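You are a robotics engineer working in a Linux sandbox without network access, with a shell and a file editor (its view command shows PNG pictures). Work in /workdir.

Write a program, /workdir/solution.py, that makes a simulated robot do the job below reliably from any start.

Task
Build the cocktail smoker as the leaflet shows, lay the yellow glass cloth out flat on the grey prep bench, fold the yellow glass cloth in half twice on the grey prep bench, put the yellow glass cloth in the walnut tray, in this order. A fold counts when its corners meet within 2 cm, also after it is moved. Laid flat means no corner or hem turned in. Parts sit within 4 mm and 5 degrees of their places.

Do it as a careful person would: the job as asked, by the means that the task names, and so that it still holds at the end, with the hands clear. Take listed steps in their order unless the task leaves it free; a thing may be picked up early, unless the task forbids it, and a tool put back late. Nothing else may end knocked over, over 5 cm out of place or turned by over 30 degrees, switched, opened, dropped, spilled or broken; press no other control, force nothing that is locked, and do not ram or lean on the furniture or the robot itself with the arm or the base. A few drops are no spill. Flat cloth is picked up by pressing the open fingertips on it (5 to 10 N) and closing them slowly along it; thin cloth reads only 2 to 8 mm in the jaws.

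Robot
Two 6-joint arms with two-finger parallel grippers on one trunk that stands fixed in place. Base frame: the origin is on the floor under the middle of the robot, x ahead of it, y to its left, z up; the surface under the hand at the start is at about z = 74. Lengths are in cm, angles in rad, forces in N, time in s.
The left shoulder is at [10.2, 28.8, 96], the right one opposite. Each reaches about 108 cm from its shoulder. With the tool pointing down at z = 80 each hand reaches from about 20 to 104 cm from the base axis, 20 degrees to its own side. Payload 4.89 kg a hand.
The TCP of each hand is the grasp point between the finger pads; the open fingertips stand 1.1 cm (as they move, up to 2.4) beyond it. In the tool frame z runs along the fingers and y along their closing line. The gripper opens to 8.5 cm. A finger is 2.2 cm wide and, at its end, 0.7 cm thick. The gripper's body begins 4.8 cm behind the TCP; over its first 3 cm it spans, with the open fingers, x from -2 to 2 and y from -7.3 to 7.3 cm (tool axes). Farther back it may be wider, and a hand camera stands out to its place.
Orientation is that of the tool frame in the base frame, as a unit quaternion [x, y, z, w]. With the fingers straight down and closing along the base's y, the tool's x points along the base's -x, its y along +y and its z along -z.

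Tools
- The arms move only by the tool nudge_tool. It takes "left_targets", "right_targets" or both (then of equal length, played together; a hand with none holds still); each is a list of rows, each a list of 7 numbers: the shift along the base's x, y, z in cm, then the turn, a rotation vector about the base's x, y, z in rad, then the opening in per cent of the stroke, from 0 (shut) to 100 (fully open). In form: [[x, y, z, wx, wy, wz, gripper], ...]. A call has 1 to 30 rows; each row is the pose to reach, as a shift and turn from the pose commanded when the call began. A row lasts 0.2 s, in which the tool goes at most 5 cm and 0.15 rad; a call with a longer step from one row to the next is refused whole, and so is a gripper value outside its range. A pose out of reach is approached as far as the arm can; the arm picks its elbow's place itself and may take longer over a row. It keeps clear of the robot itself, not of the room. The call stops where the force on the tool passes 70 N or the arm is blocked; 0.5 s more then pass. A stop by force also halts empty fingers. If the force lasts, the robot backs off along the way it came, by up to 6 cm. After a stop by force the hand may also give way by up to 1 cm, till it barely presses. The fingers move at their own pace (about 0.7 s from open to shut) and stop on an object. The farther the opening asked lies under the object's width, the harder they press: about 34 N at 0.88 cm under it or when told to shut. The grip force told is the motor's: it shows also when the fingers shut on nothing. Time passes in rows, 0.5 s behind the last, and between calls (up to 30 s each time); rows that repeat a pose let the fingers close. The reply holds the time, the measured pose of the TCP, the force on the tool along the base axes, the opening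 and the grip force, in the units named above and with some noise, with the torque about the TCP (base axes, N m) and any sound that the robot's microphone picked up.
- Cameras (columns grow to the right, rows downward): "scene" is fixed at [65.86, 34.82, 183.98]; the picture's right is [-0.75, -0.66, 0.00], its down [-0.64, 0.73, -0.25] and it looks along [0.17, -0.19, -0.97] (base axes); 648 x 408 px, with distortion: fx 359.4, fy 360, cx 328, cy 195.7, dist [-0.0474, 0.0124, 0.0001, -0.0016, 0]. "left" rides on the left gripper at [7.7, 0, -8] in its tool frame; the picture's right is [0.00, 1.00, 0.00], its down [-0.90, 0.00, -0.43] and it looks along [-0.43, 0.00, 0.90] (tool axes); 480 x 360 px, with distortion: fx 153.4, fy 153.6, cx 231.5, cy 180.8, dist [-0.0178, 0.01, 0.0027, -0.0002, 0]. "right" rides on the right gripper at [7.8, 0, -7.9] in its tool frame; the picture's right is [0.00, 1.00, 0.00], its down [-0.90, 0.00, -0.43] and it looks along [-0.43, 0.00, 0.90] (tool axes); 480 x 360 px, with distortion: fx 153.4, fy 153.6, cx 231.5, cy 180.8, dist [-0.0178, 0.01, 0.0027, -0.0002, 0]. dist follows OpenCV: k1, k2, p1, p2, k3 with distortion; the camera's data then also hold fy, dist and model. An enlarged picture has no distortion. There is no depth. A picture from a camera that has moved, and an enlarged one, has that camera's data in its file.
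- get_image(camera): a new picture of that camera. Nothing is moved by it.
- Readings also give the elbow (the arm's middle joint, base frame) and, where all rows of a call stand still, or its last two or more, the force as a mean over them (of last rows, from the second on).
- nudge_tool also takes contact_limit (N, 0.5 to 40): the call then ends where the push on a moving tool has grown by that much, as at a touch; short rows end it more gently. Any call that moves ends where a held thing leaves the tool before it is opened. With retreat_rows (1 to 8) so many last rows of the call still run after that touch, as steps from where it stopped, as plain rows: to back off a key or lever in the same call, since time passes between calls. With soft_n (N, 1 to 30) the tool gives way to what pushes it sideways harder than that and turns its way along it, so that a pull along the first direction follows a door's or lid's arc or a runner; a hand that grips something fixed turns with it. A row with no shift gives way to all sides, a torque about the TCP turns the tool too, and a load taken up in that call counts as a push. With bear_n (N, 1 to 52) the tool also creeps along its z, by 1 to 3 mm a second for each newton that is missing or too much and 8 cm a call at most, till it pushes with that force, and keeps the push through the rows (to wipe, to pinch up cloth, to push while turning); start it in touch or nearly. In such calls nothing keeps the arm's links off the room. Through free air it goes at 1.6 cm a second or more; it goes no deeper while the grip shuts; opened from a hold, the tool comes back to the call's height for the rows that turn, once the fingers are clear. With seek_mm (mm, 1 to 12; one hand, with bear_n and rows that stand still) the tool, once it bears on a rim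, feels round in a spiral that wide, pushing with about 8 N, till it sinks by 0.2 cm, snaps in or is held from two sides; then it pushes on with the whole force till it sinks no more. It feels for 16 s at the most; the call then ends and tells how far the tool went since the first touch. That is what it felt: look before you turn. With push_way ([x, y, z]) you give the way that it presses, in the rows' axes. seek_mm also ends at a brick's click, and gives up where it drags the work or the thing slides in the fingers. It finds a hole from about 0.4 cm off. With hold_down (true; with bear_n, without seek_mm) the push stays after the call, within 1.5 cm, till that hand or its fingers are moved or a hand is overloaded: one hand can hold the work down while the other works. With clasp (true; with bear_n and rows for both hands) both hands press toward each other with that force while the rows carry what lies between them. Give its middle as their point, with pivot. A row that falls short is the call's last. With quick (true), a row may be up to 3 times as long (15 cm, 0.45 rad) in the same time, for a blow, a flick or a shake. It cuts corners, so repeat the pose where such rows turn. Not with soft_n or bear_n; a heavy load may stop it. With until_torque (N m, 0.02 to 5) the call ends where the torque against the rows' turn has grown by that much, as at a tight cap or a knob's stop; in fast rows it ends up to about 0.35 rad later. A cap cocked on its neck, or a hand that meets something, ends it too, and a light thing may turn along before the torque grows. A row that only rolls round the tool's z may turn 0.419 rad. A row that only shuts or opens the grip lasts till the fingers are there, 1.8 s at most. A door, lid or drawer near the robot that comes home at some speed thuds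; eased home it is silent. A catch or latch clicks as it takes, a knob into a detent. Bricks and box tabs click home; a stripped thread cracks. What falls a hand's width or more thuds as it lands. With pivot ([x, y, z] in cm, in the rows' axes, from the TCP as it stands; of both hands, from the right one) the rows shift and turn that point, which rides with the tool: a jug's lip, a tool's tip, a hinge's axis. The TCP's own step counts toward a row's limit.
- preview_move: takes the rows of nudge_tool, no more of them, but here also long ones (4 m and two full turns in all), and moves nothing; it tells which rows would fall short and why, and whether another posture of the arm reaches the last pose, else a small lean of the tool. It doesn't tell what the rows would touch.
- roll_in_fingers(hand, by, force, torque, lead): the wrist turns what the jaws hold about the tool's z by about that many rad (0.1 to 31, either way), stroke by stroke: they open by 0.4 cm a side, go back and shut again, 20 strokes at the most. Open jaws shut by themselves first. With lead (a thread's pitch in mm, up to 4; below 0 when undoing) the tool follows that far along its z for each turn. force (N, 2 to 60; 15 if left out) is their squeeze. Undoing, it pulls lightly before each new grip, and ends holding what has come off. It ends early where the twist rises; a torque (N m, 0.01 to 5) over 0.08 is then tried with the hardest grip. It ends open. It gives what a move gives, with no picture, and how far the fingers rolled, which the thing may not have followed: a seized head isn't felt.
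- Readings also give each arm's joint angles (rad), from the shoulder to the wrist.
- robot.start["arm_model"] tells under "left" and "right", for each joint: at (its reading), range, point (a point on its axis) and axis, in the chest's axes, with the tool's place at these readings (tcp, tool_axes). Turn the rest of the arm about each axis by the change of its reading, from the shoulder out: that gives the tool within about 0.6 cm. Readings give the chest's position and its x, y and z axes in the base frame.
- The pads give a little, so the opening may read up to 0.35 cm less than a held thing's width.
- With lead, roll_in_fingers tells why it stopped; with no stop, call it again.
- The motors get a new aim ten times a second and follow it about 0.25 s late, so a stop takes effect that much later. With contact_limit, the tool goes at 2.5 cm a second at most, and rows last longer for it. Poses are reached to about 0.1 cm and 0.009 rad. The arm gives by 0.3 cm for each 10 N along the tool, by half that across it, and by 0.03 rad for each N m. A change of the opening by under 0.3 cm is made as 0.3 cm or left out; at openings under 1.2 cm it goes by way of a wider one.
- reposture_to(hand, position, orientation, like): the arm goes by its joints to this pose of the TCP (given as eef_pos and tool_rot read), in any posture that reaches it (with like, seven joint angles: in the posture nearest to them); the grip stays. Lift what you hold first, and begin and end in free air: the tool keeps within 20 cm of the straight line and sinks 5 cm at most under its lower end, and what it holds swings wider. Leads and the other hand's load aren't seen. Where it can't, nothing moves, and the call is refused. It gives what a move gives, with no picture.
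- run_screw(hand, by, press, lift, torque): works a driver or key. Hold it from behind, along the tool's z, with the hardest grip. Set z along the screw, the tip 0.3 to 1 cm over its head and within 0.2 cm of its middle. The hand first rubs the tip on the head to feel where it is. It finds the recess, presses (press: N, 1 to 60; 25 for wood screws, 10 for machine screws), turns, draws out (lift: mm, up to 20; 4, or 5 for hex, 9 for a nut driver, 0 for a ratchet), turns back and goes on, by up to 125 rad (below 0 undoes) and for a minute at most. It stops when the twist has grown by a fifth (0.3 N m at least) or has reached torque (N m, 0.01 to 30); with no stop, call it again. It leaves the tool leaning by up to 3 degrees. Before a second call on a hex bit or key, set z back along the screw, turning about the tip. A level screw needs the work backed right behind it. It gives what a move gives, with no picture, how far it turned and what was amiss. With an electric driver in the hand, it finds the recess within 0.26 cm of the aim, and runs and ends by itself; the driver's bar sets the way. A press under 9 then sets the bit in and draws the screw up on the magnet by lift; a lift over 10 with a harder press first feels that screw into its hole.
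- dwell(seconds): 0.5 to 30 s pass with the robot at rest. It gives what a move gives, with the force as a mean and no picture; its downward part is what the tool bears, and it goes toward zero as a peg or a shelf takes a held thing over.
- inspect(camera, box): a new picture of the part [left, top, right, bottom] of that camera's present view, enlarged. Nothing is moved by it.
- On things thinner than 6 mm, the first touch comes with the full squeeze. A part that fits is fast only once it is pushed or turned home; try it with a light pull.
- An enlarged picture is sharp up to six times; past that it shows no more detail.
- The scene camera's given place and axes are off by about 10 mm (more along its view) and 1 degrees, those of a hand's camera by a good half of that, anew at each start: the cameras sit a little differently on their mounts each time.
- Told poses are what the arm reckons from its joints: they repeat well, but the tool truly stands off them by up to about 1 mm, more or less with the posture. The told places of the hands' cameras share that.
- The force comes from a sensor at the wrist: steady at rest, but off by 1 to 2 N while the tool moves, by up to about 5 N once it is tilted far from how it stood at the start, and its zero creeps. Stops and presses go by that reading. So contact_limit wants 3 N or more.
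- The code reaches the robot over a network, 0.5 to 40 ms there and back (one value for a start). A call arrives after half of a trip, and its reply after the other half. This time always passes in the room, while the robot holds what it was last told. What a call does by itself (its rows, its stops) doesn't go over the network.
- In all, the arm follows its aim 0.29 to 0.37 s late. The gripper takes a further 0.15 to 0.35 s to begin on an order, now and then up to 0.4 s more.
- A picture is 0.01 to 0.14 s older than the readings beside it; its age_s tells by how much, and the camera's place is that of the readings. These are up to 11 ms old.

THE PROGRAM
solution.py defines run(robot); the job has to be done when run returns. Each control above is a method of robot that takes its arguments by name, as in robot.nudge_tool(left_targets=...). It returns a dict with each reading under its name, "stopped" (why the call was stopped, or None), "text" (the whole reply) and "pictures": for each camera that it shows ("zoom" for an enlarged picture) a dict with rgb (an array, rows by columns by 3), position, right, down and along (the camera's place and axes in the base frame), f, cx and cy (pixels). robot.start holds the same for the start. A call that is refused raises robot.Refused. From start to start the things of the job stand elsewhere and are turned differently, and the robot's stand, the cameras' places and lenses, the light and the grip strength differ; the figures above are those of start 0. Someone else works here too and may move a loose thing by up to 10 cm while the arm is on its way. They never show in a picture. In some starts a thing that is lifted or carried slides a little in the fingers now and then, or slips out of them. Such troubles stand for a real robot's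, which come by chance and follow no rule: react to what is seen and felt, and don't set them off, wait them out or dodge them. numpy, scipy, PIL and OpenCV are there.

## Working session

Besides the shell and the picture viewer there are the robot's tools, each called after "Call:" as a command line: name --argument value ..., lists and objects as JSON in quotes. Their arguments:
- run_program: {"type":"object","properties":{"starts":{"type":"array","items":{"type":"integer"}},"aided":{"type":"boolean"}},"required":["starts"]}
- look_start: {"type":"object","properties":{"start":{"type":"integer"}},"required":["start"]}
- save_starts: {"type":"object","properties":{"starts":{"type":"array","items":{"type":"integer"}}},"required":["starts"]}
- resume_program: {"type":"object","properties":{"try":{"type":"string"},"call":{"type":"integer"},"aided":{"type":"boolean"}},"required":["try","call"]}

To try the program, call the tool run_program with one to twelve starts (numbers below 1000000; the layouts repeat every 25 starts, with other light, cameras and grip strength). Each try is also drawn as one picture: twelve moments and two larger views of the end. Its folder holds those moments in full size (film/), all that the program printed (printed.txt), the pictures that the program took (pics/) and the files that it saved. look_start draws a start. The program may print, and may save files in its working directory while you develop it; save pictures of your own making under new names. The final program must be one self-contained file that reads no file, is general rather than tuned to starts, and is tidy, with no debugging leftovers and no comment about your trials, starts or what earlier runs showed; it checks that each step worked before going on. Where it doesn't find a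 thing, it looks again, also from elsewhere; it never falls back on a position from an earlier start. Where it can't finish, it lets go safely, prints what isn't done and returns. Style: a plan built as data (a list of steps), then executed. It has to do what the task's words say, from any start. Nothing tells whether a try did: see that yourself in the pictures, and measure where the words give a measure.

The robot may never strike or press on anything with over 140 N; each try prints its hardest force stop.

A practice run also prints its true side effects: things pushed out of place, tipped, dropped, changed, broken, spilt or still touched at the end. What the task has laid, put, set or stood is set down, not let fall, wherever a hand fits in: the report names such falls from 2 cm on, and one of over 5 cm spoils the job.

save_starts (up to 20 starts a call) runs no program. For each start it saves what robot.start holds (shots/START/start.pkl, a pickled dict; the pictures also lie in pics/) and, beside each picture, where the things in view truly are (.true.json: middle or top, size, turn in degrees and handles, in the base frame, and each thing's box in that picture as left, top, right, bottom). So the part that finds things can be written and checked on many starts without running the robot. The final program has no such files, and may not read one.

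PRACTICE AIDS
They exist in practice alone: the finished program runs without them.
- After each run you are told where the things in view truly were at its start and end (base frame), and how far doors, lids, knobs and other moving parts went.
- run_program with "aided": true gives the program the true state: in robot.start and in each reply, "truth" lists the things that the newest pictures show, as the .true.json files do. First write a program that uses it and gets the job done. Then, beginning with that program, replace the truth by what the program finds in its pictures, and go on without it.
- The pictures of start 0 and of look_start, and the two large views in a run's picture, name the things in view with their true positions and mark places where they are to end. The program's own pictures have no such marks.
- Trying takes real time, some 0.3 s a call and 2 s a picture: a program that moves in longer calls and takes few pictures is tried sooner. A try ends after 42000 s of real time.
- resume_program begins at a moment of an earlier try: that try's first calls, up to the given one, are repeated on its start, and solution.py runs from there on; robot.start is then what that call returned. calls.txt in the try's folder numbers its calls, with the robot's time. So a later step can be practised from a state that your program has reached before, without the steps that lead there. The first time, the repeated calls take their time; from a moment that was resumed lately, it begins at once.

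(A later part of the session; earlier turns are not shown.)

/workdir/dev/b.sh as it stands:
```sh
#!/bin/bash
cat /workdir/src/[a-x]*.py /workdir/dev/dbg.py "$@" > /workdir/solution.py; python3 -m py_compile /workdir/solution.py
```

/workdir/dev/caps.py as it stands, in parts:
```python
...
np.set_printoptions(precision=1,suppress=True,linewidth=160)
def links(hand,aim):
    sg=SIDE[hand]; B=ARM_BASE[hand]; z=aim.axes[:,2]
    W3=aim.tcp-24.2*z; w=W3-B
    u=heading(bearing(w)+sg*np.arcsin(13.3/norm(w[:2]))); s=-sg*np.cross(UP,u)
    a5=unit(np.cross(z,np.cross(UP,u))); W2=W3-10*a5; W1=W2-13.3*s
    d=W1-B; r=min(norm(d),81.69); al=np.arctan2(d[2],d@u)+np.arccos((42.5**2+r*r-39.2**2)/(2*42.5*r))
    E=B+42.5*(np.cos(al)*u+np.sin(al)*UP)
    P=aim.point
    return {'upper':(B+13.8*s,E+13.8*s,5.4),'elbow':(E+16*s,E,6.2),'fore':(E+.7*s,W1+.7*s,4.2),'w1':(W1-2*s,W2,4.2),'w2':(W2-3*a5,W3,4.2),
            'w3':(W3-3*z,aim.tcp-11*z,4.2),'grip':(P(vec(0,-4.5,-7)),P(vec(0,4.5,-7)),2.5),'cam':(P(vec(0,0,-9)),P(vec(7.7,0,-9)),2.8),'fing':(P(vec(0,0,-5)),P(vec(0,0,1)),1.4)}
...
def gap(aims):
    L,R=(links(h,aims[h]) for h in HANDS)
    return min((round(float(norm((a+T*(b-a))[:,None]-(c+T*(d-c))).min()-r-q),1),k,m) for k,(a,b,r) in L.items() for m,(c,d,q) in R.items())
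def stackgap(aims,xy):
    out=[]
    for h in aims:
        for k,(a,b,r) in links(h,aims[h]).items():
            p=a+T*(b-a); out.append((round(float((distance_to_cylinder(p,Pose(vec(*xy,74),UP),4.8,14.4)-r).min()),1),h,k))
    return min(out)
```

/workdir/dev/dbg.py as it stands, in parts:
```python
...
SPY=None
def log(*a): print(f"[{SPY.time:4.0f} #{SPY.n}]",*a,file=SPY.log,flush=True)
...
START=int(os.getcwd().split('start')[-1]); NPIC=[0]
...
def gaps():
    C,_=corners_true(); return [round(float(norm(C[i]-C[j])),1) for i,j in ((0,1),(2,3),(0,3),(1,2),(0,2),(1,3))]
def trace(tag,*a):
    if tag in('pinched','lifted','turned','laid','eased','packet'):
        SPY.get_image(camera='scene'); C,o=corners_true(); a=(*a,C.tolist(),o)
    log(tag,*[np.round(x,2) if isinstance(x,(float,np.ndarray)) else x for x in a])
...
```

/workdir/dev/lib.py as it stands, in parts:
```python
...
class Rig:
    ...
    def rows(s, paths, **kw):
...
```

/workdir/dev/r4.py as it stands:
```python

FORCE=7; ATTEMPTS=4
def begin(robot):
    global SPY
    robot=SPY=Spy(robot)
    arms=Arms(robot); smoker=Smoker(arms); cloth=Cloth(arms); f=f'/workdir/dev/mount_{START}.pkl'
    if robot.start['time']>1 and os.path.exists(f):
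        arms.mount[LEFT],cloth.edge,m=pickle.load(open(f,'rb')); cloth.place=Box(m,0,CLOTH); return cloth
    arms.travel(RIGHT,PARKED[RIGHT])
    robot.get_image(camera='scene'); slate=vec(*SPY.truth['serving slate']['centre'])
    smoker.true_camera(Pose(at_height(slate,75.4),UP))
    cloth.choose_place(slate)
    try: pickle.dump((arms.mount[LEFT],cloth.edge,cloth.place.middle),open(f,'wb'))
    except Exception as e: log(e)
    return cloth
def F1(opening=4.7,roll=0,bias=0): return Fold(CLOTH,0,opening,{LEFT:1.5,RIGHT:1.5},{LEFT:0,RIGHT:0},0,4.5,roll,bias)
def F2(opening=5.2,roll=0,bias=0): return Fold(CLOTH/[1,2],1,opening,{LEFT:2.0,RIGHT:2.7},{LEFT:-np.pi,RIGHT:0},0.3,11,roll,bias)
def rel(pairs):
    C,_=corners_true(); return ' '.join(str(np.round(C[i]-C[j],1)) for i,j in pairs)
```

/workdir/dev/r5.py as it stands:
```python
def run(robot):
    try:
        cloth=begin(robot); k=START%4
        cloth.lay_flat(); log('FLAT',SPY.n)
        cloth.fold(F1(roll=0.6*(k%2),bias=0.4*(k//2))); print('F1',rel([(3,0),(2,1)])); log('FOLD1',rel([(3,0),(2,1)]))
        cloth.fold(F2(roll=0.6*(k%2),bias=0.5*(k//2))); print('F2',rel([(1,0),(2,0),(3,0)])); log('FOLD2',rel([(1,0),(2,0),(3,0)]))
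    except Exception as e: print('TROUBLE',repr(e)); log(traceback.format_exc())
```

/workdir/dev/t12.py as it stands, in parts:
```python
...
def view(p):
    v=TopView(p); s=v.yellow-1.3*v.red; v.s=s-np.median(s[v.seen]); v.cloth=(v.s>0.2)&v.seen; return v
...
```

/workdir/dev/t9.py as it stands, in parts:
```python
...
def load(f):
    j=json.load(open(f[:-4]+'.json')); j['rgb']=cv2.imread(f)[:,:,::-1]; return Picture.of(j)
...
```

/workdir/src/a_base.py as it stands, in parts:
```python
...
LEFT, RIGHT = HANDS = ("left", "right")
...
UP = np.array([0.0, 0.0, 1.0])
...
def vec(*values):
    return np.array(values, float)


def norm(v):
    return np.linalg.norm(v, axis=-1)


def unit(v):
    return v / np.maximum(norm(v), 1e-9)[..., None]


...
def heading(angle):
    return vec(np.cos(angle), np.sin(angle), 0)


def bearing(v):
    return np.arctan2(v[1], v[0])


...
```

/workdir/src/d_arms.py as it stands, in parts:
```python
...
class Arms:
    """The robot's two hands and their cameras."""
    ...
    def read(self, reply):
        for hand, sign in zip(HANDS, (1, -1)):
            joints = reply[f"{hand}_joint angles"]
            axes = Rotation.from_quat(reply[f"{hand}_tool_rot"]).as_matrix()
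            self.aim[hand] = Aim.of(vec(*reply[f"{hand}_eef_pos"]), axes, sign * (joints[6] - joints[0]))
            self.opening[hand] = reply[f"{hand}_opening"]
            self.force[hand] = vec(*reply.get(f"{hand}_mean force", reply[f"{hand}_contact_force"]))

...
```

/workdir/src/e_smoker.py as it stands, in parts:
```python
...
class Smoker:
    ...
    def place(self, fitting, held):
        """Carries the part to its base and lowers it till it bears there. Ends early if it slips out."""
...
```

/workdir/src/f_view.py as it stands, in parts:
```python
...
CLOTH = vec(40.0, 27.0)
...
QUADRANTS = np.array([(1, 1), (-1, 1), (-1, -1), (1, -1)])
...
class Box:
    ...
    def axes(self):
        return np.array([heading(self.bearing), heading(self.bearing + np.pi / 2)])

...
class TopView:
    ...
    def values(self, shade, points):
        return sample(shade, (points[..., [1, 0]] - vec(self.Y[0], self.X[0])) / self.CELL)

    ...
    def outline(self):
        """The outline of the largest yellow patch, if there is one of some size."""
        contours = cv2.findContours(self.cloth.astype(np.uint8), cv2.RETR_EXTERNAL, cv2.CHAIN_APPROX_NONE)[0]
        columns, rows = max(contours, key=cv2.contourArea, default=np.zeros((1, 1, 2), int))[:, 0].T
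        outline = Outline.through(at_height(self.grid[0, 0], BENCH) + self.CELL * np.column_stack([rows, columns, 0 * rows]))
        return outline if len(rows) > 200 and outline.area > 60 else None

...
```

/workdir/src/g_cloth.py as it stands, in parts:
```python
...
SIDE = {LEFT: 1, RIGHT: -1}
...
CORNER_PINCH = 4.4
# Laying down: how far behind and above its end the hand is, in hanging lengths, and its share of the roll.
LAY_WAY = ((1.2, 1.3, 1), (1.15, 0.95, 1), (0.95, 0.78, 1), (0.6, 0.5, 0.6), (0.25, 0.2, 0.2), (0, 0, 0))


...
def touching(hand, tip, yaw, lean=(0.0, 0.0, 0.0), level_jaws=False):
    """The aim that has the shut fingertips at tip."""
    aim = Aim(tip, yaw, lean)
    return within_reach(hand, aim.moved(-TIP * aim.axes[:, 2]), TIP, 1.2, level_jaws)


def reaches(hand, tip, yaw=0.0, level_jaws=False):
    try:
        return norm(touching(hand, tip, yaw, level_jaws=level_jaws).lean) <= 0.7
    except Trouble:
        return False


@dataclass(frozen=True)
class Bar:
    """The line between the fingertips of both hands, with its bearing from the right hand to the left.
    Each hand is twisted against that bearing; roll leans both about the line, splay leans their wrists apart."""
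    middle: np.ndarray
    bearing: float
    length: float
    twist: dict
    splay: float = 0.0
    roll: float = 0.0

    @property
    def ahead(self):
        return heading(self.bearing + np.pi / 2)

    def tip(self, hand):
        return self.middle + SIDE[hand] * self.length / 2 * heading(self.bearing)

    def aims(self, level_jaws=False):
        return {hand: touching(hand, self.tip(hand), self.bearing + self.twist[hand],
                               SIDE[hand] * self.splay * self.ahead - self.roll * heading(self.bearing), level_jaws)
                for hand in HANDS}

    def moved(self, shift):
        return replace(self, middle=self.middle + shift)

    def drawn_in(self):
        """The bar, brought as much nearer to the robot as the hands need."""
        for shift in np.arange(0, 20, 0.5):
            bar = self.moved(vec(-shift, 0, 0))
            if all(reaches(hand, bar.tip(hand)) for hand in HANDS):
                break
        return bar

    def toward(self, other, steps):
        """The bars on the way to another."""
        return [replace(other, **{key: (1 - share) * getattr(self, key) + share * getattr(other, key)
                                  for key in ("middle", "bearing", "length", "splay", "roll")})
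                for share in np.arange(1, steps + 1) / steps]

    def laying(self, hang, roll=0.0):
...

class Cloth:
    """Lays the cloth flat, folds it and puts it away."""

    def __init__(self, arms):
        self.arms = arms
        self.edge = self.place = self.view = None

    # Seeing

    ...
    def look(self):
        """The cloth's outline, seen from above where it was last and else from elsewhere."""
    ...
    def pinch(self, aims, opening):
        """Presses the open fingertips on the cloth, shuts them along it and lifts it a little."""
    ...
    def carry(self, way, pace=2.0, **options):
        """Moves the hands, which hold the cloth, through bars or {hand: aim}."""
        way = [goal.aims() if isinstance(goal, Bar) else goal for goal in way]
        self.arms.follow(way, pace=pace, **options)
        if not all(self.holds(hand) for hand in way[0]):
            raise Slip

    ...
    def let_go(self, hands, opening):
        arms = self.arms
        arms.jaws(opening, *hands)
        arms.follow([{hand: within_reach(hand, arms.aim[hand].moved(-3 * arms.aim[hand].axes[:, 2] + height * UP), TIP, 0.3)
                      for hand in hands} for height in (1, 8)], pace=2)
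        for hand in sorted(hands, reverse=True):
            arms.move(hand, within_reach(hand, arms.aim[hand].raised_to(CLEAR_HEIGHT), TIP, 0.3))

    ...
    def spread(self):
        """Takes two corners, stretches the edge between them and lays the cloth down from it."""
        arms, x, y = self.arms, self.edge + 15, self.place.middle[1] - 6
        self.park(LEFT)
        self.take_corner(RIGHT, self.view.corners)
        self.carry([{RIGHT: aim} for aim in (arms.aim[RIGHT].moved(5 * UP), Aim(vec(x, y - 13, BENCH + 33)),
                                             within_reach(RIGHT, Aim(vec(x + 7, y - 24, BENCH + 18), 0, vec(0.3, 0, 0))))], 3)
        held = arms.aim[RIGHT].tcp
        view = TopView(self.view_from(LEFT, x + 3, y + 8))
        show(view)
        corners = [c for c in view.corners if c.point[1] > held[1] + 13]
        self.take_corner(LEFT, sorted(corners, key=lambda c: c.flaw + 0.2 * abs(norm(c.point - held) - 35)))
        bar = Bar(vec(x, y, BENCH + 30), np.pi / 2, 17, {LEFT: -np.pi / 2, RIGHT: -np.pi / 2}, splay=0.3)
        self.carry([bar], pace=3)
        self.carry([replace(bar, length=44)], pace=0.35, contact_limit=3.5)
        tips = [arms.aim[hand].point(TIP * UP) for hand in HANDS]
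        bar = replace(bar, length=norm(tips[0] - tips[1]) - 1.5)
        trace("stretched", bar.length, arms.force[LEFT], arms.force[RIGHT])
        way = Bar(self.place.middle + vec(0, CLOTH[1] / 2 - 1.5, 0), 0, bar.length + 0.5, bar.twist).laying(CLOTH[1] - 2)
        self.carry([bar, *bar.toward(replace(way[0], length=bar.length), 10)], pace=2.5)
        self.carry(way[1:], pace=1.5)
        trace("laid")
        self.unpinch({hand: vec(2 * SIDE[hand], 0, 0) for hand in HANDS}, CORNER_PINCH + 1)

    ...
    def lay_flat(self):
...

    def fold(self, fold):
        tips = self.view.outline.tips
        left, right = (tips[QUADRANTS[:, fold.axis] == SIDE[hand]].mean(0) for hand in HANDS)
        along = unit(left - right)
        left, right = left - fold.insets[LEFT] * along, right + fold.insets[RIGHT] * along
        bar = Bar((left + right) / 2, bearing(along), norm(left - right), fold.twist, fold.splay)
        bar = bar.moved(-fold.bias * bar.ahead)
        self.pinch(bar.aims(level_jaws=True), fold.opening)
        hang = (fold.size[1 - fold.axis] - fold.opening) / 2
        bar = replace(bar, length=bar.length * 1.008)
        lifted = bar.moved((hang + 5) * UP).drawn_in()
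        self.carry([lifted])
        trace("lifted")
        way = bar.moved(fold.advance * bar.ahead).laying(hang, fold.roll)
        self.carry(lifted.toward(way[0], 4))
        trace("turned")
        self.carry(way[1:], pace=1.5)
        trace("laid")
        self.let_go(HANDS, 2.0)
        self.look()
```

```bash
cd /workdir && python3 - <<'EOF'
s=open('src/g_cloth.py').read()
s=s.replace('''# Laying down: how far behind and above its end the hand is, in hanging lengths, and its share of the roll.
LAY_WAY = ((1.2, 1.3, 1), (1.15, 0.95, 1), (0.95, 0.78, 1), (0.6, 0.5, 0.6), (0.25, 0.2, 0.2), (0, 0, 0))
''','''IN_LINE = vec(-0.3, 0.0)    # the splay that keeps the left elbow over the right wrist when the left hand is the far one
''')
a=s.index('@dataclass(frozen=True)\nclass Bar'); b=s.index('class Cloth:')
s=s[:a]+'''@dataclass(frozen=True)
class Bar:
    """The line between the fingertips of both hands, with its bearing from the right hand to the left. The left and
    the right hand are twisted against that bearing and splayed with their wrists apart; roll leans both about it."""
    middle: np.ndarray
    bearing: float
    length: float
    twist: np.ndarray
    splay: np.ndarray
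    roll: float = 0.0

    @property
    def ahead(self):
        return heading(self.bearing + np.pi / 2)

    def tip(self, hand):
        return self.middle + SIDE[hand] * self.length / 2 * heading(self.bearing)

    def aims(self, level_jaws=False):
        return {hand: touching(hand, self.tip(hand), self.bearing + twist,
                               SIDE[hand] * splay * self.ahead - self.roll * heading(self.bearing), level_jaws)
                for hand, twist, splay in zip(HANDS, self.twist, self.splay)}

    def moved(self, shift):
        return replace(self, middle=self.middle + shift)

    def drawn_in(self):
        """The bar, brought as much nearer to the robot as the hands need."""
        for shift in np.arange(0, 20, 0.5):
            bar = self.moved(vec(-shift, 0, 0))
            if all(reaches(hand, bar.tip(hand)) for hand in HANDS):
                break
        return bar

    def toward(self, other, steps):
        """The bars on the way to another."""
        return [replace(other, **{key: (1 - share) * getattr(self, key) + share * getattr(other, key)
                                  for key in ("middle", "bearing", "length", "splay", "roll")})
                for share in np.arange(1, steps + 1) / steps]

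    def laying(self, hang):
        """The bars that lead down to this one so that what hangs from them touches softly and trails behind."""
        return [self.moved(-behind * self.ahead + height * UP).drawn_in()
                for behind, height in ((hang + 8, hang + 1.2), (hang - 2, hang - 2), (hang / 2 - 1, hang / 2 - 0.5), (0, 0.8))]


@dataclass(frozen=True)
class Fold:
    """A fold of a piece so long and wide, with its crease along one of these axes. Both hands pinch that middle
    line so far inside its ends, lift it till both halves hang, and lay it down with the crease that far ahead
    of the middle of the cloth's place."""
    size: np.ndarray
    axis: int
    opening: float
    insets: np.ndarray
    twist: np.ndarray
    splay: np.ndarray
    advance: float
    roll: float

    @property
    def result(self):
        return np.where(np.arange(2) == self.axis, self.size, self.size / 2)


'''+s[b:]
s=s.replace("17, {LEFT: -np.pi / 2, RIGHT: -np.pi / 2}, splay=0.3)","17, np.full(2, -np.pi / 2), np.full(2, 0.3))")
s=s.replace("bar.length + 0.5, bar.twist).laying(CLOTH[1] - 2)","bar.length + 0.5, bar.twist, IN_LINE).laying(CLOTH[1] - 1.2)")
s=s[:s.index('    def fold(self, fold):')]+'''    def fold(self, fold):
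        tips = self.view.outline.tips
        left, right = (tips[QUADRANTS[:, fold.axis] == SIDE[hand]].mean(0) for hand in HANDS)
        along = unit(left - right)
        left, right = left - fold.insets[0] * along, right + fold.insets[1] * along
        bar = Bar((left + right) / 2, bearing(along), norm(left - right), fold.twist, fold.splay)
        trace("bar", bar.tip(LEFT), bar.tip(RIGHT))
        self.pinch(bar.aims(level_jaws=True), fold.opening)
        hang = fold.size[1 - fold.axis] / 2 - fold.opening / 3
        bar = replace(bar, length=bar.length * 1.008)
        lifted = bar.moved((hang + 4) * UP).drawn_in()
        self.carry([lifted])
        trace("lifted")
        end = replace(bar, bearing=fold.axis * np.pi / 2, middle=self.place.middle, roll=fold.roll)
        way = end.moved(fold.advance * end.ahead).laying(hang)
        self.carry(lifted.toward(way[0], 4))
        trace("turned")
        self.carry(way[1:], pace=1.5)
        trace("laid")
        self.let_go(HANDS, 2.0)
        self.look()
'''
open('src/g_cloth.py','w').write(s)

s=open('dev/r4.py').read()
a=s.index('def F1('); b=s.index('def rel(')
s=s[:a]+'''def F1(opening=4.7): return Fold(CLOTH,0,opening,vec(1.5,1.5),vec(0,0),IN_LINE,8,0)
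def F2(opening=5.2,roll=0.7): return Fold(CLOTH/[1,2],1,opening,vec(2.0,3.2),vec(-np.pi,0),vec(.3,.3),15,roll)
'''+s[b:]
c=open('dev/caps.py').read()
s+=c[c.index('def links'):]
s+='''
_play=Arms.play
def play(self,rows,**o):
    n=max(map(len,rows.values())); g=[];k=[]
    sl=SPY.truth.get('serving slate')
    for i in list(range(0,n,2))+[n-1]:
        a={h:rows[h][i][0] if h in rows else self.aim[h] for h in HANDS}
        g.append(gap(a))
        if sl and CHECK[0]: k.append(stackgap(a,sl['centre'][:2]))
    if min(g)[0]<3.5: log('   ARMGAP',min(g))
    if k and min(k)[0]<3: log('   STACKGAP',min(k))
    return _play(self,rows,**o)
Arms.play=play
CHECK=[0]
'''
open('dev/r4.py','w').write(s)
open('dev/r5.py','w').write('''def run(robot):
    try:
        cloth=begin(robot); CHECK[0]=1; k=START%2
        cloth.lay_flat(); log('FLAT',SPY.n)
        cloth.fold(F1()); print('F1',rel([(3,0),(2,1)])); log('FOLD1',rel([(3,0),(2,1)]))
        cloth.fold(F2(opening=5.2+1.6*k)); print('F2',rel([(1,0),(2,0),(3,0)]),max(gaps())); log('FOLD2',rel([(1,0),(2,0),(3,0)]))
    except Exception as e: print('TROUBLE',repr(e)); log(traceback.format_exc())
''')
EOF
cat > dev/t13.py <<'EOF'
exec(open('/workdir/dev/caps.py').read())
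def F1(opening=4.7): return Fold(CLOTH,0,opening,vec(1.5,1.5),vec(0,0),IN_LINE,8,0)
def F2(opening=5.2,roll=0.7): return Fold(CLOTH/[1,2],1,opening,vec(2.0,3.2),vec(-np.pi,0),vec(.3,.3),15,roll)
def rep(name,bars,slate):
    A=[b.aims() for b in bars]
    print(' ',name,min(gap(a) for a in A),min(stackgap(a,slate) for a in A),'lean',max(norm(a[h].lean) for a in A for h in HANDS).round(2),[b.middle.round(1).tolist() for b in bars[-4:]])
for edge,py,high in ((56.8,-2,15.7),(56.8,4,21),(56.8,10,27),(56.8,13,40),(56.8,17,36),(61.8,8,27)):
    P=vec(edge+22.5,py,74); slate=(edge+11,high+8.5); print(P)
    bar=Bar(vec(edge+15,py-6,104),np.pi/2,29.5,np.full(2,-np.pi/2),np.full(2,.3))
    way=Bar(P+vec(0,12,0),0,30,bar.twist,IN_LINE).laying(25.8)
    rep('spread',[bar,*bar.toward(way[0],10),*way],slate)
    for f,m,L in ((F1(),P,37),(F2(),P+vec(0,2,0),8.2)):
        bar=Bar(m,f.axis*np.pi/2,L,f.twist,f.splay); hang=f.size[1-f.axis]/2-f.opening/3
        lifted=bar.moved((hang+4)*UP).drawn_in()
        end=replace(bar,middle=P,roll=f.roll); way=end.moved(f.advance*end.ahead).laying(hang)
        rep('fold',[bar,lifted,*lifted.toward(way[0],4),*way],slate)
EOF
python3 dev/t13.py
```

```text
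[79.3 -2.  74. ]
  spread (-1.8, 'w2', 'cam') (-0.2, 'right', 'cam') lean 0.71 [[70.8, -23.8, 101.0], [78.8, -13.8, 97.8], [79.3, -1.9, 86.4], [79.3, 10.0, 74.8]]
  fold (6.1, 'w2', 'grip') (3.4, 'left', 'fore') lean 0.73 [[77.3, -13.9, 87.1], [79.3, -3.9, 83.9], [79.3, 1.0, 79.5], [79.3, 6.0, 74.8]]
  fold (6.2, 'fing', 'fing') (4.2, 'left', 'cam') lean 0.76 [[90.6, -2.0, 93.5], [80.6, -2.0, 90.3], [72.4, -2.0, 82.6], [64.3, -2.0, 74.8]]
[79.3  4.  74. ]
  spread (-1.1, 'w2', 'cam') (-0.8, 'right', 'cam') lean 0.72 [[75.8, -17.8, 101.0], [79.3, -7.8, 97.8], [79.3, 4.1, 86.4], [79.3, 16.0, 74.8]]
  fold (6.1, 'w2', 'w3') (5.9, 'left', 'fore') lean 0.64 [[79.3, -7.9, 87.1], [79.3, 2.1, 83.9], [79.3, 7.0, 79.5], [79.3, 12.0, 74.8]]
  fold (6.2, 'fing', 'fing') (3.5, 'left', 'cam') lean 0.76 [[90.6, 4.0, 93.5], [80.6, 4.0, 90.3], [72.4, 4.0, 82.6], [64.3, 4.0, 74.8]]
[79.3 10.  74. ]
  spread (-2.1, 'w2', 'cam') (-0.8, 'right', 'cam') lean 0.71 [[79.3, -11.8, 101.0], [79.3, -1.8, 97.8], [79.3, 10.1, 86.4], [79.3, 22.0, 74.8]]
  fold (5.7, 'elbow', 'w1') (7.5, 'right', 'grip') lean 0.51 [[79.3, -1.9, 87.1], [79.3, 8.1, 83.9], [79.3, 13.0, 79.5], [79.3, 18.0, 74.8]]
  fold (6.2, 'fing', 'fing') (3.5, 'left', 'cam') lean 0.76 [[90.6, 10.0, 93.5], [80.6, 10.0, 90.3], [72.4, 10.0, 82.6], [64.3, 10.0, 74.8]]
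[79.3 13.  74. ]
  spread (-1.3, 'w2', 'cam') (7.5, 'left', 'w1') lean 0.64 [[79.3, -8.8, 101.0], [79.3, 1.2, 97.8], [79.3, 13.1, 86.4], [79.3, 25.0, 74.8]]
  fold (5.2, 'elbow', 'w2') (11.3, 'left', 'fore') lean 0.45 [[79.3, 1.1, 87.1], [79.3, 11.1, 83.9], [79.3, 16.0, 79.5], [79.3, 21.0, 74.8]]
  fold (6.2, 'fing', 'fing') (6.8, 'left', 'w1') lean 0.76 [[90.6, 13.0, 93.5], [80.6, 13.0, 90.3], [72.4, 13.0, 82.6], [64.3, 13.0, 74.8]]
[79.3 17.  74. ]
  spread (0.8, 'w2', 'cam') (1.4, 'right', 'cam') lean 0.54 [[79.3, -4.8, 101.0], [79.3, 5.2, 97.8], [79.3, 17.1, 86.4], [79.3, 29.0, 74.8]]
  fold (4.5, 'elbow', 'w2') (8.1, 'left', 'fore') lean 0.38 [[79.3, 5.1, 87.1], [79.3, 15.1, 83.9], [79.3, 20.0, 79.5], [79.3, 25.0, 74.8]]
  fold (6.2, 'fing', 'fing') (5.5, 'left', 'cam') lean 0.76 [[90.6, 17.0, 93.5], [80.6, 17.0, 90.3], [72.4, 17.0, 82.6], [64.3, 17.0, 74.8]]
[84.3  8.  74. ]
  spread (-2.6, 'w2', 'cam') (0.9, 'right', 'cam') lean 0.71 [[78.3, -13.8, 101.0], [84.3, -3.8, 97.8], [84.3, 8.1, 86.4], [84.3, 20.0, 74.8]]
  fold (4.7, 'w2', 'grip') (3.7, 'left', 'fore') lean 0.72 [[82.8, -3.9, 87.1], [84.3, 6.1, 83.9], [84.3, 11.0, 79.5], [84.3, 16.0, 74.8]]
  fold (6.2, 'fing', 'fing') (5.5, 'left', 'cam') lean 0.76 [[95.6, 8.0, 93.5], [85.6, 8.0, 90.3], [77.4, 8.0, 82.6], [69.3, 8.0, 74.8]]
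```

```bash
cd /workdir && python3 - <<'EOF'
s=open('src/g_cloth.py').read()
s=s.replace('''IN_LINE = vec(-0.3, 0.0)    # the splay that keeps the left elbow over the right wrist when the left hand is the far one
''','')
s=s.replace('''The left and
    the right hand are twisted against that bearing and splayed with their wrists apart; roll leans both about it."""''','''The left and
    the right hand are each twisted against that bearing, splayed with the wrist outward and rolled with it ahead."""''')
s=s.replace("    roll: float = 0.0\n\n    @property\n    def ahead","    roll: np.ndarray\n\n    @property\n    def ahead")
s=s.replace("self.roll * heading(self.bearing), level_jaws)\n                for hand, twist, splay in zip(HANDS, self.twist, self.splay)}","roll * heading(self.bearing), level_jaws)\n                for hand, twist, splay, roll in zip(HANDS, self.twist, self.splay, self.roll)}")
s=s.replace("17, np.full(2, -np.pi / 2), np.full(2, 0.3))","17, np.full(2, -np.pi / 2), vec(0.3, 0.3), vec(0, 0))")
s=s.replace("bar.twist, IN_LINE)","bar.twist, vec(0, 0), vec(0, -0.4))")
s=s.replace("fold.twist, fold.splay)","fold.twist, fold.splay, vec(0, 0))").replace("roll=fold.roll)","roll=np.full(2, fold.roll))")
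open('src/g_cloth.py','w').write(s)
EOF
sed -i 's/IN_LINE/vec(-.3,0)/' dev/r4.py
cat > dev/t13.py <<'EOF'
exec(open('/workdir/dev/caps.py').read())
def rep(name,bars,slate):
    A=[b.aims() for b in bars]; G=[gap(a) for a in A]
    print(' ',name,min(G),G.index(min(G)),G[-1],min(stackgap(a,slate) for a in A),'lean',max(norm(a[h].lean) for a in A for h in HANDS).round(2),[b.middle.round(1).tolist() for b in bars[-4:-2]])
for sp,ro in (((0,0),(0,-.4)),((0,.2),(0,-.4)),((0,0),(0,-.6))):
 print(sp,ro)
 for edge,py,high in ((56.8,-2,15.7),(56.8,4,21),(56.8,10,27),(56.8,17,36),(61.8,8,27)):
    P=vec(edge+22.5,py,74); slate=(edge+11,high+8.5)
    bar=Bar(vec(edge+15,py-6,104),np.pi/2,29.5,np.full(2,-np.pi/2),np.full(2,.3),vec(0,0))
    way=Bar(P+vec(0,12,0),0,30,bar.twist,vec(*sp),vec(*ro)).laying(25.8)
    rep(py,[bar,*bar.toward(way[0],10),*way],slate)
EOF
python3 dev/t13.py; python3 - <<'EOF'
import json,glob
for s in range(25):
    try: t=json.load(open(glob.glob(f'/workdir/shots/{s}/pics/*scene.true.json')[0]))
    except Exception as e: print(s,e); continue
    t=t if isinstance(t,list) else t.get('things',t)
    d={x['name']:x for x in t}
    c=d.get('yellow glass cloth',{}); print(s,c.get('own_corners'),d.get('serving slate',{}).get('centre'),d.get('walnut tray',{}).get('centre'))
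EOF
```

```text
(0, 0) (0, -0.4)
  -2 (5.3, 'w2', 'cam') 12 (11.3, 'w2', 'w3') (4.5, 'right', 'cam') lean 0.68 [[70.8, -23.8, 101.0], [78.8, -13.8, 97.8]]
  4 (4.4, 'w2', 'cam') 12 (11.8, 'w2', 'w3') (3.8, 'right', 'cam') lean 0.7 [[75.8, -17.8, 101.0], [79.3, -7.8, 97.8]]
  10 (4.6, 'w2', 'cam') 12 (11.8, 'elbow', 'w2') (3.8, 'right', 'cam') lean 0.68 [[79.3, -11.8, 101.0], [79.3, -1.8, 97.8]]
  17 (4.0, 'w2', 'cam') 10 (11.0, 'elbow', 'w2') (5.7, 'right', 'cam') lean 0.52 [[79.3, -4.8, 101.0], [79.3, 5.2, 97.8]]
  8 (2.4, 'w2', 'cam') 12 (8.5, 'w2', 'w3') (5.7, 'right', 'cam') lean 0.68 [[78.3, -13.8, 101.0], [84.3, -3.8, 97.8]]
(0, 0.2) (0, -0.4)
  -2 (6.8, 'w2', 'cam') 12 (14.1, 'w2', 'cam') (5.4, 'right', 'cam') lean 0.68 [[70.8, -23.8, 101.0], [78.8, -13.8, 97.8]]
  4 (6.2, 'w2', 'cam') 12 (11.3, 'elbow', 'w3') (4.8, 'right', 'cam') lean 0.7 [[75.8, -17.8, 101.0], [79.3, -7.8, 97.8]]
  10 (6.3, 'w2', 'cam') 10 (8.6, 'elbow', 'w3') (4.8, 'right', 'cam') lean 0.68 [[79.3, -11.8, 101.0], [79.3, -1.8, 97.8]]
  17 (5.9, 'w2', 'cam') 10 (7.1, 'elbow', 'w3') (6.6, 'right', 'cam') lean 0.52 [[79.3, -4.8, 101.0], [79.3, 5.2, 97.8]]
  8 (4.0, 'w2', 'cam') 12 (11.5, 'w2', 'cam') (6.6, 'right', 'cam') lean 0.68 [[78.3, -13.8, 101.0], [84.3, -3.8, 97.8]]
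(0, 0) (0, -0.6)
  -2 (7.7, 'w2', 'cam') 12 (12.1, 'w2', 'cam') (7.1, 'right', 'cam') lean 0.68 [[70.8, -23.8, 101.0], [78.8, -13.8, 97.8]]
  4 (6.4, 'w2', 'cam') 12 (13.4, 'w2', 'cam') (6.4, 'right', 'cam') lean 0.7 [[75.8, -17.8, 101.0], [79.3, -7.8, 97.8]]
  10 (6.1, 'w2', 'cam') 12 (14.4, 'w2', 'cam') (6.4, 'right', 'cam') lean 0.68 [[79.3, -11.8, 101.0], [79.3, -1.8, 97.8]]
  17 (5.9, 'w2', 'cam') 10 (14.2, 'fore', 'cam') (8.4, 'right', 'cam') lean 0.6 [[79.3, -4.8, 101.0], [79.3, 5.2, 97.8]]
  8 (4.8, 'w2', 'cam') 12 (9.3, 'w2', 'cam') (7.7, 'left', 'fore') lean 0.68 [[78.3, -13.8, 101.0], [84.3, -3.8, 97.8]]
0 [[84.1, -10.0, 74.1], [72.7, -2.2, 74.4], [70.1, -5.6, 74.4], [95.0, 2.1, 74.1]] [67.6, 31.7, 75.1] [75.5, -36.6, 75.3]
1 [[84.1, 0.0, 74.1], [72.7, 7.8, 74.4], [70.1, 4.4, 74.4], [95.0, 12.1, 74.1]] [66.4, 44.3, 75.1] [76.2, -19.1, 75.3]
2 [[84.1, 0.0, 74.1], [72.7, 7.8, 74.4], [70.1, 4.4, 74.4], [95.0, 12.1, 74.1]] [64.6, 37.2, 75.1] [79.3, -30.8, 75.3]
3 [[84.1, -10.0, 74.1], [72.7, -2.1, 74.4], [70.1, -5.6, 74.4], [95.0, 2.2, 74.1]] [65.5, 27.3, 75.1] None
4 [[84.1, -10.0, 74.1], [72.7, -2.2, 74.4], [70.1, -5.6, 74.4], [95.0, 2.1, 74.1]] [65.4, 30.4, 75.1] [77.4, -28.6, 75.3]
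5 [[84.1, 0.0, 74.1], [72.7, 7.8, 74.4], [70.1, 4.4, 74.4], [95.0, 12.1, 74.1]] [66.8, 45.9, 75.1] None
6 [[84.1, -10.0, 74.1], [72.7, -2.2, 74.4], [70.1, -5.6, 74.4], [95.0, 2.1, 74.1]] [65.1, 29.4, 75.1] [76.7, -34.6, 75.3]
7 [[84.1, 5.0, 74.1], [72.7, 12.8, 74.4], [70.1, 9.4, 74.4], [95.0, 17.1, 74.1]] [66.4, 44.5, 75.1] [75.3, -16.5, 75.3]
8 [[84.1, -5.0, 74.1], [72.7, 2.8, 74.4], [70.1, -0.6, 74.4], [95.0, 7.1, 74.1]] [66.8, 35.5, 75.1] [78.0, -30.0, 75.3]
9 [[89.1, 5.0, 74.1], [77.7, 12.9, 74.4], [75.1, 9.4, 74.4], [100.0, 17.2, 74.1]] [71.8, 42.8, 75.1] [80.0, -20.4, 75.3]
10 [[84.1, 5.0, 74.1], [72.7, 12.8, 74.4], [70.1, 9.4, 74.4], [95.0, 17.1, 74.1]] [67.2, 53.3, 75.1] [77.9, -20.2, 75.3]
11 [[84.1, 10.0, 74.1], [72.7, 17.8, 74.4], [70.1, 14.4, 74.4], [95.0, 22.1, 74.1]] [66.9, 54.8, 75.1] None
12 [[84.1, -10.0, 74.1], [72.7, -2.2, 74.4], [70.1, -5.6, 74.4], [95.0, 2.1, 74.1]] [66.5, 29.5, 75.1] [76.7, -36.6, 75.3]
13 [[84.1, 5.0, 74.1], [72.7, 12.8, 74.4], [70.1, 9.4, 74.4], [95.0, 17.1, 74.1]] [68.5, 44.1, 75.1] [77.3, -23.7, 75.3]
14 [[84.1, 0.0, 74.1], [72.7, 7.8, 74.4], [70.1, 4.4, 74.4], [95.0, 12.1, 74.1]] [67.8, 35.7, 75.1] [75.6, -26.2, 75.3]
15 [[84.1, -5.0, 74.1], [72.7, 2.8, 74.4], [70.1, -0.6, 74.4], [95.0, 7.1, 74.1]] [67.3, 31.6, 75.1] [76.8, -29.6, 75.3]
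16 [[84.1, 10.0, 74.1], [72.7, 17.9, 74.4], [70.1, 14.4, 74.4], [95.0, 22.2, 74.1]] [68.1, 55.5, 75.1] [75.9, -18.0, 75.3]
17 [[84.1, -10.0, 74.1], [72.7, -2.2, 74.4], [70.1, -5.6, 74.4], [95.0, 2.1, 74.1]] [65.4, 36.7, 75.1] [76.7, -36.9, 75.3]
18 [[84.1, 0.0, 74.1], [72.7, 7.8, 74.4], [70.1, 4.4, 74.4], [95.0, 12.1, 74.1]] [67.0, 40.6, 75.1] [77.3, -29.1, 75.3]
19 [[84.1, -10.0, 74.1], [72.7, -2.2, 74.4], [70.1, -5.6, 74.4], [95.0, 2.1, 74.1]] [66.2, 24.9, 75.1] [75.6, -33.1, 75.3]
20 [[84.1, -10.0, 74.1], [72.7, -2.2, 74.4], [70.1, -5.6, 74.4], [95.0, 2.1, 74.1]] [65.7, 37.0, 75.1] [78.0, -39.0, 75.3]
21 [[84.1, -10.0, 74.1], [72.7, -2.2, 74.4], [70.1, -5.6, 74.4], [95.0, 2.1, 74.1]] [66.9, 30.9, 75.1] [79.3, -32.8, 75.3]
22 [[84.1, -10.0, 74.1], [72.7, -2.2, 74.4], [70.1, -5.6, 74.4], [95.0, 2.1, 74.1]] [65.7, 30.8, 75.1] [77.7, -29.1, 75.3]
23 [[84.1, -5.0, 74.1], [72.7, 2.8, 74.4], [70.1, -0.6, 74.4], [95.0, 7.1, 74.1]] [65.5, 30.3, 75.1] [74.6, -34.9, 75.3]
24 [[84.1, 0.0, 74.1], [72.7, 7.8, 74.4], [70.1, 4.4, 74.4], [95.0, 12.1, 74.1]] [68.5, 41.9, 75.1] [75.7, -23.4, 75.3]
```

```bash
cd /workdir && sed -i 's/vec(0, -0.4))/vec(0, -0.55))/' src/g_cloth.py && dev/b.sh dev/r4.py dev/r5.py
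```

```text
(no output)
```

Call:
run_program --starts '[3,7,9,11,12,14,18,19]' --aided true

```text
start 3: the program ran to its end; ended at 342 s after 138 calls; force stops 0; side effects: none; picture: runs/036_start3/film.png
truly, at the start (base frame, cm): serving slate middle [65.5, 27.3, 75.1], turned -97.0 degrees; small rocks glass middle [96.6, 39.6, 78.4], turned 5.0 degrees; oak smoker top middle [95.0, 26.7, 77.0], turned -162.0 degrees; steel burner cup middle [81.0, 44.5, 75.4], turned -129.0 degrees; dark smoker lid middle [82.3, 34.0, 75.9], turned -13.0 degrees; yellow glass cloth middle [81.9, -1.2, 76.0], its own corners [[84.1, -10.0, 74.1], [72.7, -2.1, 74.4], [70.1, -5.6, 74.4], [95.0, 2.2, 74.1]], 34% lying open; grey prep bench top [96.8, 2.3, 74.0], turned -90.0 degrees; cloth tray top [77.9, -37.1, 74.6], turned -88.0 degrees; smoker board middle [87.0, 33.0, 74.4], turned -83.0 degrees
truly, at the end (base frame, cm): serving slate middle [65.5, 27.3, 75.1], turned -97.0 degrees; small rocks glass middle [96.6, 39.6, 78.4], turned 5.0 degrees; oak smoker top middle [95.0, 26.7, 77.0], turned -162.0 degrees; steel burner cup middle [81.0, 44.5, 75.4], turned -129.0 degrees; dark smoker lid middle [82.3, 34.0, 75.9], turned -13.0 degrees; yellow glass cloth middle [81.3, 5.7, 74.6], its own corners [[61.3, 15.7, 74.4], [97.1, 11.1, 75.0], [93.2, -3.4, 75.1], [64.6, -8.6, 74.1]], 69% lying open; grey prep bench top [96.8, 2.3, 74.0], turned -90.0 degrees; cloth tray top [77.9, -37.1, 74.6], turned -88.0 degrees; smoker leaflet middle [116.8, 21.7, 87.3], turned -77.0 degrees; smoker board middle [87.0, 33.0, 74.4], turned -83.0 degrees
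TROUBLE Trouble("the cloth doesn't lie flat")

start 7: the program ran to its end; ended at 226 s after 102 calls; force stops 0; side effects: none; picture: runs/036_start7/film.png
truly, at the start (base frame, cm): serving slate middle [66.4, 44.5, 75.1], turned 89.0 degrees; small rocks glass middle [89.0, 63.5, 77.8], turned -42.0 degrees; oak smoker top middle [96.2, 39.5, 77.0], turned 148.0 degrees; steel burner cup middle [84.3, 52.6, 76.2], turned 171.0 degrees; dark smoker lid middle [80.2, 40.8, 75.9], turned 170.0 degrees; yellow glass cloth middle [81.9, 13.7, 76.0], its own corners [[84.1, 5.0, 74.1], [72.7, 12.8, 74.4], [70.1, 9.4, 74.4], [95.0, 17.1, 74.1]], 34% lying open; grey prep bench top [96.8, 17.3, 74.0], turned -90.0 degrees; cloth tray top [75.3, -16.5, 74.6], turned -96.0 degrees; walnut tray middle [75.3, -16.5, 75.3], turned -96.0 degrees; smoker board middle [88.5, 47.4, 74.4], turned -99.0 degrees
truly, at the end (base frame, cm): serving slate middle [66.4, 44.5, 75.1], turned 89.0 degrees; small rocks glass middle [89.0, 63.5, 77.8], turned -42.0 degrees; oak smoker top middle [96.2, 39.5, 77.0], turned 148.0 degrees; steel burner cup middle [84.3, 52.6, 76.2], turned 171.0 degrees; dark smoker lid middle [80.2, 40.8, 75.9], turned 170.0 degrees; yellow glass cloth middle [71.3, 13.1, 74.4], its own corners [[80.8, 6.3, 74.4], [79.7, 6.6, 74.1], [80.8, 6.7, 74.1], [81.2, 7.3, 74.4]], 27% lying open; grey prep bench top [96.8, 17.3, 74.0], turned -90.0 degrees; cloth tray top [75.3, -16.5, 74.6], turned -96.0 degrees; small white bowl middle [65.3, -47.2, 75.4], turned 180.0 degrees; cedar block middle [78.3, -54.2, 78.9], turned -90.0 degrees; walnut tray middle [75.3, -16.5, 75.3], turned -96.0 degrees; smoker board middle [88.5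, 47.4, 74.4], turned -99.0 degrees
F1 [0.  0.6 0. ] [-0.1  0.3 -0.1]
F2 [-1.1  0.3 -0.3] [ 0.   0.4 -0.3] [0.4 1.  0. ] 1.7

start 9: the program ran to its end; ended at 229 s after 102 calls; force stops 0; side effects: none; picture: runs/036_start9/film.png
truly, at the start (base frame, cm): serving slate middle [71.8, 42.8, 75.1], turned -59.0 degrees; small rocks glass middle [94.7, 63.1, 77.8], turned -27.0 degrees; oak smoker top middle [95.9, 38.7, 76.6], turned 148.0 degrees; steel burner cup middle [86.5, 59.1, 76.2], turned 89.0 degrees; dark smoker lid middle [85.5, 39.4, 75.7], turned -90.0 degrees; yellow glass cloth middle [86.9, 13.8, 76.0], its own corners [[89.1, 5.0, 74.1], [77.7, 12.9, 74.4], [75.1, 9.4, 74.4], [100.0, 17.2, 74.1]], 34% lying open; grey prep bench top [101.8, 17.3, 74.0], turned -90.0 degrees; cloth tray top [80.0, -20.4, 74.6], turned -89.0 degrees; walnut tray middle [80.0, -20.4, 75.3], turned -89.0 degrees
truly, at the end (base frame, cm): serving slate middle [71.8, 42.8, 75.1], turned -59.0 degrees; small rocks glass middle [94.7, 63.1, 77.8], turned -27.0 degrees; oak smoker top middle [95.9, 38.7, 76.6], turned 148.0 degrees; steel burner cup middle [86.5, 59.1, 76.2], turned 89.0 degrees; dark smoker lid middle [85.5, 39.4, 75.7], turned -90.0 degrees; yellow glass cloth middle [76.0, 8.4, 74.6], its own corners [[85.4, 1.7, 74.7], [81.9, 2.1, 74.1], [84.4, 0.5, 74.1], [84.6, 2.1, 74.5]], 27% lying open; grey prep bench top [101.8, 17.3, 74.0], turned -90.0 degrees; cloth tray top [80.0, -20.4, 74.6], turned -89.0 degrees; small white bowl middle [70.3, -47.2, 75.4], turned 180.0 degrees; walnut tray middle [80.0, -20.4, 75.3], turned -89.0 degrees; cedar block middle [83.3, -54.2, 78.9], turned -90.0 degrees
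F1 [-0.1  0.6 -0.1] [-0.3  0.2  0. ]
F2 [-3.5  0.4 -0.6] [-1.  -1.2 -0.6] [-0.8  0.4 -0.2] 3.6

start 11: the program ran to its end; ended at 288 s after 117 calls; force stops 0; side effects: none; picture: runs/036_start11/film.png
truly, at the start (base frame, cm): serving slate middle [66.9, 54.8, 75.1], turned -33.0 degrees; small rocks glass middle [93.5, 63.1, 78.7], turned 91.0 degrees; oak smoker top middle [94.2, 48.8, 77.0], turned -177.0 degrees; steel burner cup middle [82.8, 59.9, 76.2], turned -169.0 degrees; dark smoker lid middle [81.2, 48.6, 75.9], turned 0.0 degrees; yellow glass cloth middle [82.0, 18.7, 76.0], its own corners [[84.1, 10.0, 74.1], [72.7, 17.8, 74.4], [70.1, 14.4, 74.4], [95.0, 22.1, 74.1]], 34% lying open; grey prep bench top [96.8, 22.3, 74.0], turned -90.0 degrees; cloth tray top [77.1, -17.6, 74.6], turned -88.0 degrees
truly, at the end (base frame, cm): serving slate middle [66.9, 54.8, 75.1], turned -33.0 degrees; small rocks glass middle [93.5, 63.1, 78.7], turned 91.0 degrees; oak smoker top middle [94.2, 48.8, 77.0], turned -177.0 degrees; steel burner cup middle [82.8, 59.9, 76.2], turned -169.0 degrees; dark smoker lid middle [81.2, 48.6, 75.9], turned 0.0 degrees; yellow glass cloth middle [78.1, 11.3, 74.1], its own corners [[97.9, -2.4, 74.1], [58.5, -1.9, 75.1], [59.0, 25.2, 74.1], [97.4, 24.7, 74.1]], 100% lying open; grey prep bench top [96.8, 22.3, 74.0], turned -90.0 degrees; cloth tray top [77.1, -17.6, 74.6], turned -88.0 degrees; walnut tray middle [77.1, -17.6, 75.3], turned -88.0 degrees; small white bowl middle [65.3, -42.2, 75.4], turned 180.0 degrees; cedar block middle [78.3, -49.2, 78.9], turned -90.0 degrees
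TROUBLE Trouble("the cloth doesn't lie flat")

start 12: the program ran to its end; ended at 159 s after 79 calls; force stops 0; side effects: none; picture: runs/036_start12/film.png
truly, at the start (base frame, cm): serving slate middle [66.5, 29.5, 75.1], turned 153.0 degrees; small rocks glass middle [97.3, 46.6, 77.8], turned 87.0 degrees; oak smoker top middle [93.3, 29.8, 77.0], turned 135.0 degrees; steel burner cup middle [82.5, 22.5, 75.4], turned 174.0 degrees; dark smoker lid middle [82.8, 43.8, 75.9], turned 151.0 degrees; yellow glass cloth middle [81.9, -1.3, 76.0], its own corners [[84.1, -10.0, 74.1], [72.7, -2.2, 74.4], [70.1, -5.6, 74.4], [95.0, 2.1, 74.1]], 34% lying open; grey prep bench top [96.8, 2.3, 74.0], turned -90.0 degrees; cloth tray top [76.7, -36.6, 74.6], turned -85.0 degrees; smoker board middle [86.8, 34.7, 74.4], turned -90.0 degrees; walnut tray middle [76.7, -36.6, 75.3], turned -85.0 degrees
truly, at the end (base frame, cm): serving slate middle [66.5, 29.5, 75.1], turned 153.0 degrees; small rocks glass middle [97.3, 46.6, 77.8], turned 87.0 degrees; oak smoker top middle [93.3, 29.8, 77.0], turned 135.0 degrees; steel burner cup middle [82.5, 22.5, 75.4], turned 174.0 degrees; dark smoker lid middle [82.8, 43.8, 75.9], turned 151.0 degrees; yellow glass cloth middle [79.1, 6.2, 74.1], its own corners [[99.6, -6.2, 74.1], [60.3, -8.1, 74.1], [59.0, 19.1, 74.1], [97.8, 19.3, 75.1]], 98% lying open; grey prep bench top [96.8, 2.3, 74.0], turned -90.0 degrees; cloth tray top [76.7, -36.6, 74.6], turned -85.0 degrees; smoker board middle [86.8, 34.7, 74.4], turned -90.0 degrees; walnut tray middle [76.7, -36.6, 75.3], turned -85.0 degrees; small white bowl middle [65.3, -62.2, 75.4], turned 180.0 degrees
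TROUBLE Trouble("the cloth doesn't lie flat")

start 14: the program ran to its end; ended at 353 s after 137 calls; force stops 0; side effects: none; picture: runs/036_start14/film.png
truly, at the start (base frame, cm): serving slate middle [67.8, 35.7, 75.1], turned 117.0 degrees; small rocks glass middle [96.2, 59.2, 77.8], turned 29.0 degrees; oak smoker top middle [90.4, 36.1, 77.0], turned -123.0 degrees; steel burner cup middle [83.9, 51.4, 76.2], turned -114.0 degrees; dark smoker lid middle [81.8, 39.0, 75.9], turned 176.0 degrees; yellow glass cloth middle [81.9, 8.7, 76.0], its own corners [[84.1, 0.0, 74.1], [72.7, 7.8, 74.4], [70.1, 4.4, 74.4], [95.0, 12.1, 74.1]], 34% lying open; grey prep bench top [96.8, 12.3, 74.0], turned -90.0 degrees; cloth tray top [75.6, -26.2, 74.6], turned -83.0 degrees; smoker board middle [87.1, 43.1, 74.4], turned -94.0 degrees; walnut tray middle [75.6, -26.2, 75.3], turned -83.0 degrees
truly, at the end (base frame, cm): serving slate middle [67.8, 35.7, 75.1], turned 117.0 degrees; small rocks glass middle [96.2, 59.2, 77.8], turned 29.0 degrees; oak smoker top middle [90.4, 36.1, 77.0], turned -123.0 degrees; steel burner cup middle [83.9, 51.4, 76.2], turned -114.0 degrees; dark smoker lid middle [81.8, 39.0, 75.9], turned 176.0 degrees; yellow glass cloth middle [75.9, 14.8, 74.6], its own corners [[97.3, 23.0, 75.3], [60.1, 24.3, 74.4], [58.8, -2.1, 74.6], [78.2, 19.9, 74.8]], 53% lying open; grey prep bench top [96.8, 12.3, 74.0], turned -90.0 degrees; cloth tray top [75.6, -26.2, 74.6], turned -83.0 degrees; smoker board middle [87.1, 43.1, 74.4], turned -94.0 degrees; smoker leaflet middle [117.9, 49.9, 87.3], turned -72.0 degrees
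TROUBLE Trouble("the cloth doesn't lie flat")

start 18: the program ran to its end; ended at 236 s after 111 calls; force stops 0; side effects: none; picture: runs/036_start18/film.png
truly, at the start (base frame, cm): serving slate middle [67.0, 40.6, 75.1], turned 93.0 degrees; small rocks glass middle [95.5, 54.9, 78.4], turned 109.0 degrees; oak smoker top middle [93.7, 35.5, 77.0], turned 110.0 degrees; steel burner cup middle [82.0, 47.9, 76.2], turned -178.0 degrees; dark smoker lid middle [83.6, 35.4, 75.9], turned -119.0 degrees; yellow glass cloth middle [81.9, 8.7, 76.0], its own corners [[84.1, 0.0, 74.1], [72.7, 7.8, 74.4], [70.1, 4.4, 74.4], [95.0, 12.1, 74.1]], 34% lying open; grey prep bench top [96.8, 12.3, 74.0], turned -90.0 degrees; cloth tray top [77.3, -29.1, 74.6], turned -91.0 degrees; walnut tray middle [77.3, -29.1, 75.3], turned -91.0 degrees
truly, at the end (base frame, cm): serving slate middle [67.0, 40.6, 75.1], turned 93.0 degrees; small rocks glass middle [95.5, 54.9, 78.4], turned 109.0 degrees; oak smoker top middle [93.7, 35.5, 77.0], turned 110.0 degrees; steel burner cup middle [82.0, 47.9, 76.2], turned -178.0 degrees; dark smoker lid middle [83.6, 35.4, 75.9], turned -119.0 degrees; yellow glass cloth middle [72.8, 9.0, 74.4], its own corners [[82.3, 2.2, 74.5], [80.9, 2.0, 74.1], [82.4, 2.6, 74.1], [82.8, 3.4, 74.2]], 27% lying open; grey prep bench top [96.8, 12.3, 74.0], turned -90.0 degrees; cloth tray top [77.3, -29.1, 74.6], turned -91.0 degrees; small white bowl middle [65.3, -52.2, 75.4], turned 180.0 degrees; walnut tray middle [77.3, -29.1, 75.3], turned -91.0 degrees; cedar block middle [78.3, -59.2, 78.9], turned -90.0 degrees; smoker board middle [87.2, 43.6, 74.4], turned -88.0 degrees
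F1 [-0.1  0.5 -0.1] [-0.1  0.4 -0.1]
F2 [-1.4 -0.2 -0.4] [ 0.1  0.4 -0.4] [ 0.5  1.2 -0.3] 2.4

start 19: the program ran to its end; ended at 226 s after 102 calls; force stops 0; side effects: none; picture: runs/036_start19/film.png
truly, at the start (base frame, cm): serving slate middle [66.2, 24.9, 75.1], turned -59.0 degrees; small rocks glass middle [95.0, 42.2, 78.6], turned 177.0 degrees; oak smoker top middle [90.9, 28.7, 77.0], turned -71.0 degrees; steel burner cup middle [83.5, 42.4, 76.2], turned -28.0 degrees; dark smoker lid middle [79.8, 26.6, 75.9], turned -90.0 degrees; yellow glass cloth middle [81.9, -1.3, 76.0], its own corners [[84.1, -10.0, 74.1], [72.7, -2.2, 74.4], [70.1, -5.6, 74.4], [95.0, 2.1, 74.1]], 34% lying open; grey prep bench top [96.8, 2.3, 74.0], turned -90.0 degrees; cloth tray top [75.6, -33.1, 74.6], turned -97.0 degrees; smoker board middle [86.1, 35.0, 74.4], turned -91.0 degrees; walnut tray middle [75.6, -33.1, 75.3], turned -97.0 degrees
truly, at the end (base frame, cm): serving slate middle [66.2, 24.9, 75.1], turned -59.0 degrees; small rocks glass middle [95.0, 42.2, 78.6], turned 177.0 degrees; oak smoker top middle [90.9, 28.7, 77.0], turned -71.0 degrees; steel burner cup middle [83.5, 42.4, 76.2], turned -28.0 degrees; dark smoker lid middle [79.8, 26.6, 75.9], turned -90.0 degrees; yellow glass cloth middle [71.0, -0.9, 74.5], its own corners [[80.0, -7.7, 74.3], [79.4, -7.7, 74.1], [81.9, -6.0, 74.1], [82.0, -4.6, 74.4]], 27% lying open; grey prep bench top [96.8, 2.3, 74.0], turned -90.0 degrees; cloth tray top [75.6, -33.1, 74.6], turned -97.0 degrees; walnut tray middle [75.6, -33.1, 75.3], turned -97.0 degrees; small white bowl middle [65.3, -62.2, 75.4], turned 180.0 degrees; smoker board middle [86.1, 35.0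, 74.4], turned -91.0 degrees
F1 [ 0.   0.9 -0.1] [-0.1  0.5 -0.1]
F2 [-0.6  0.  -0.2] [ 1.9  1.7 -0.2] [2.  3.1 0.1] 4.1
```

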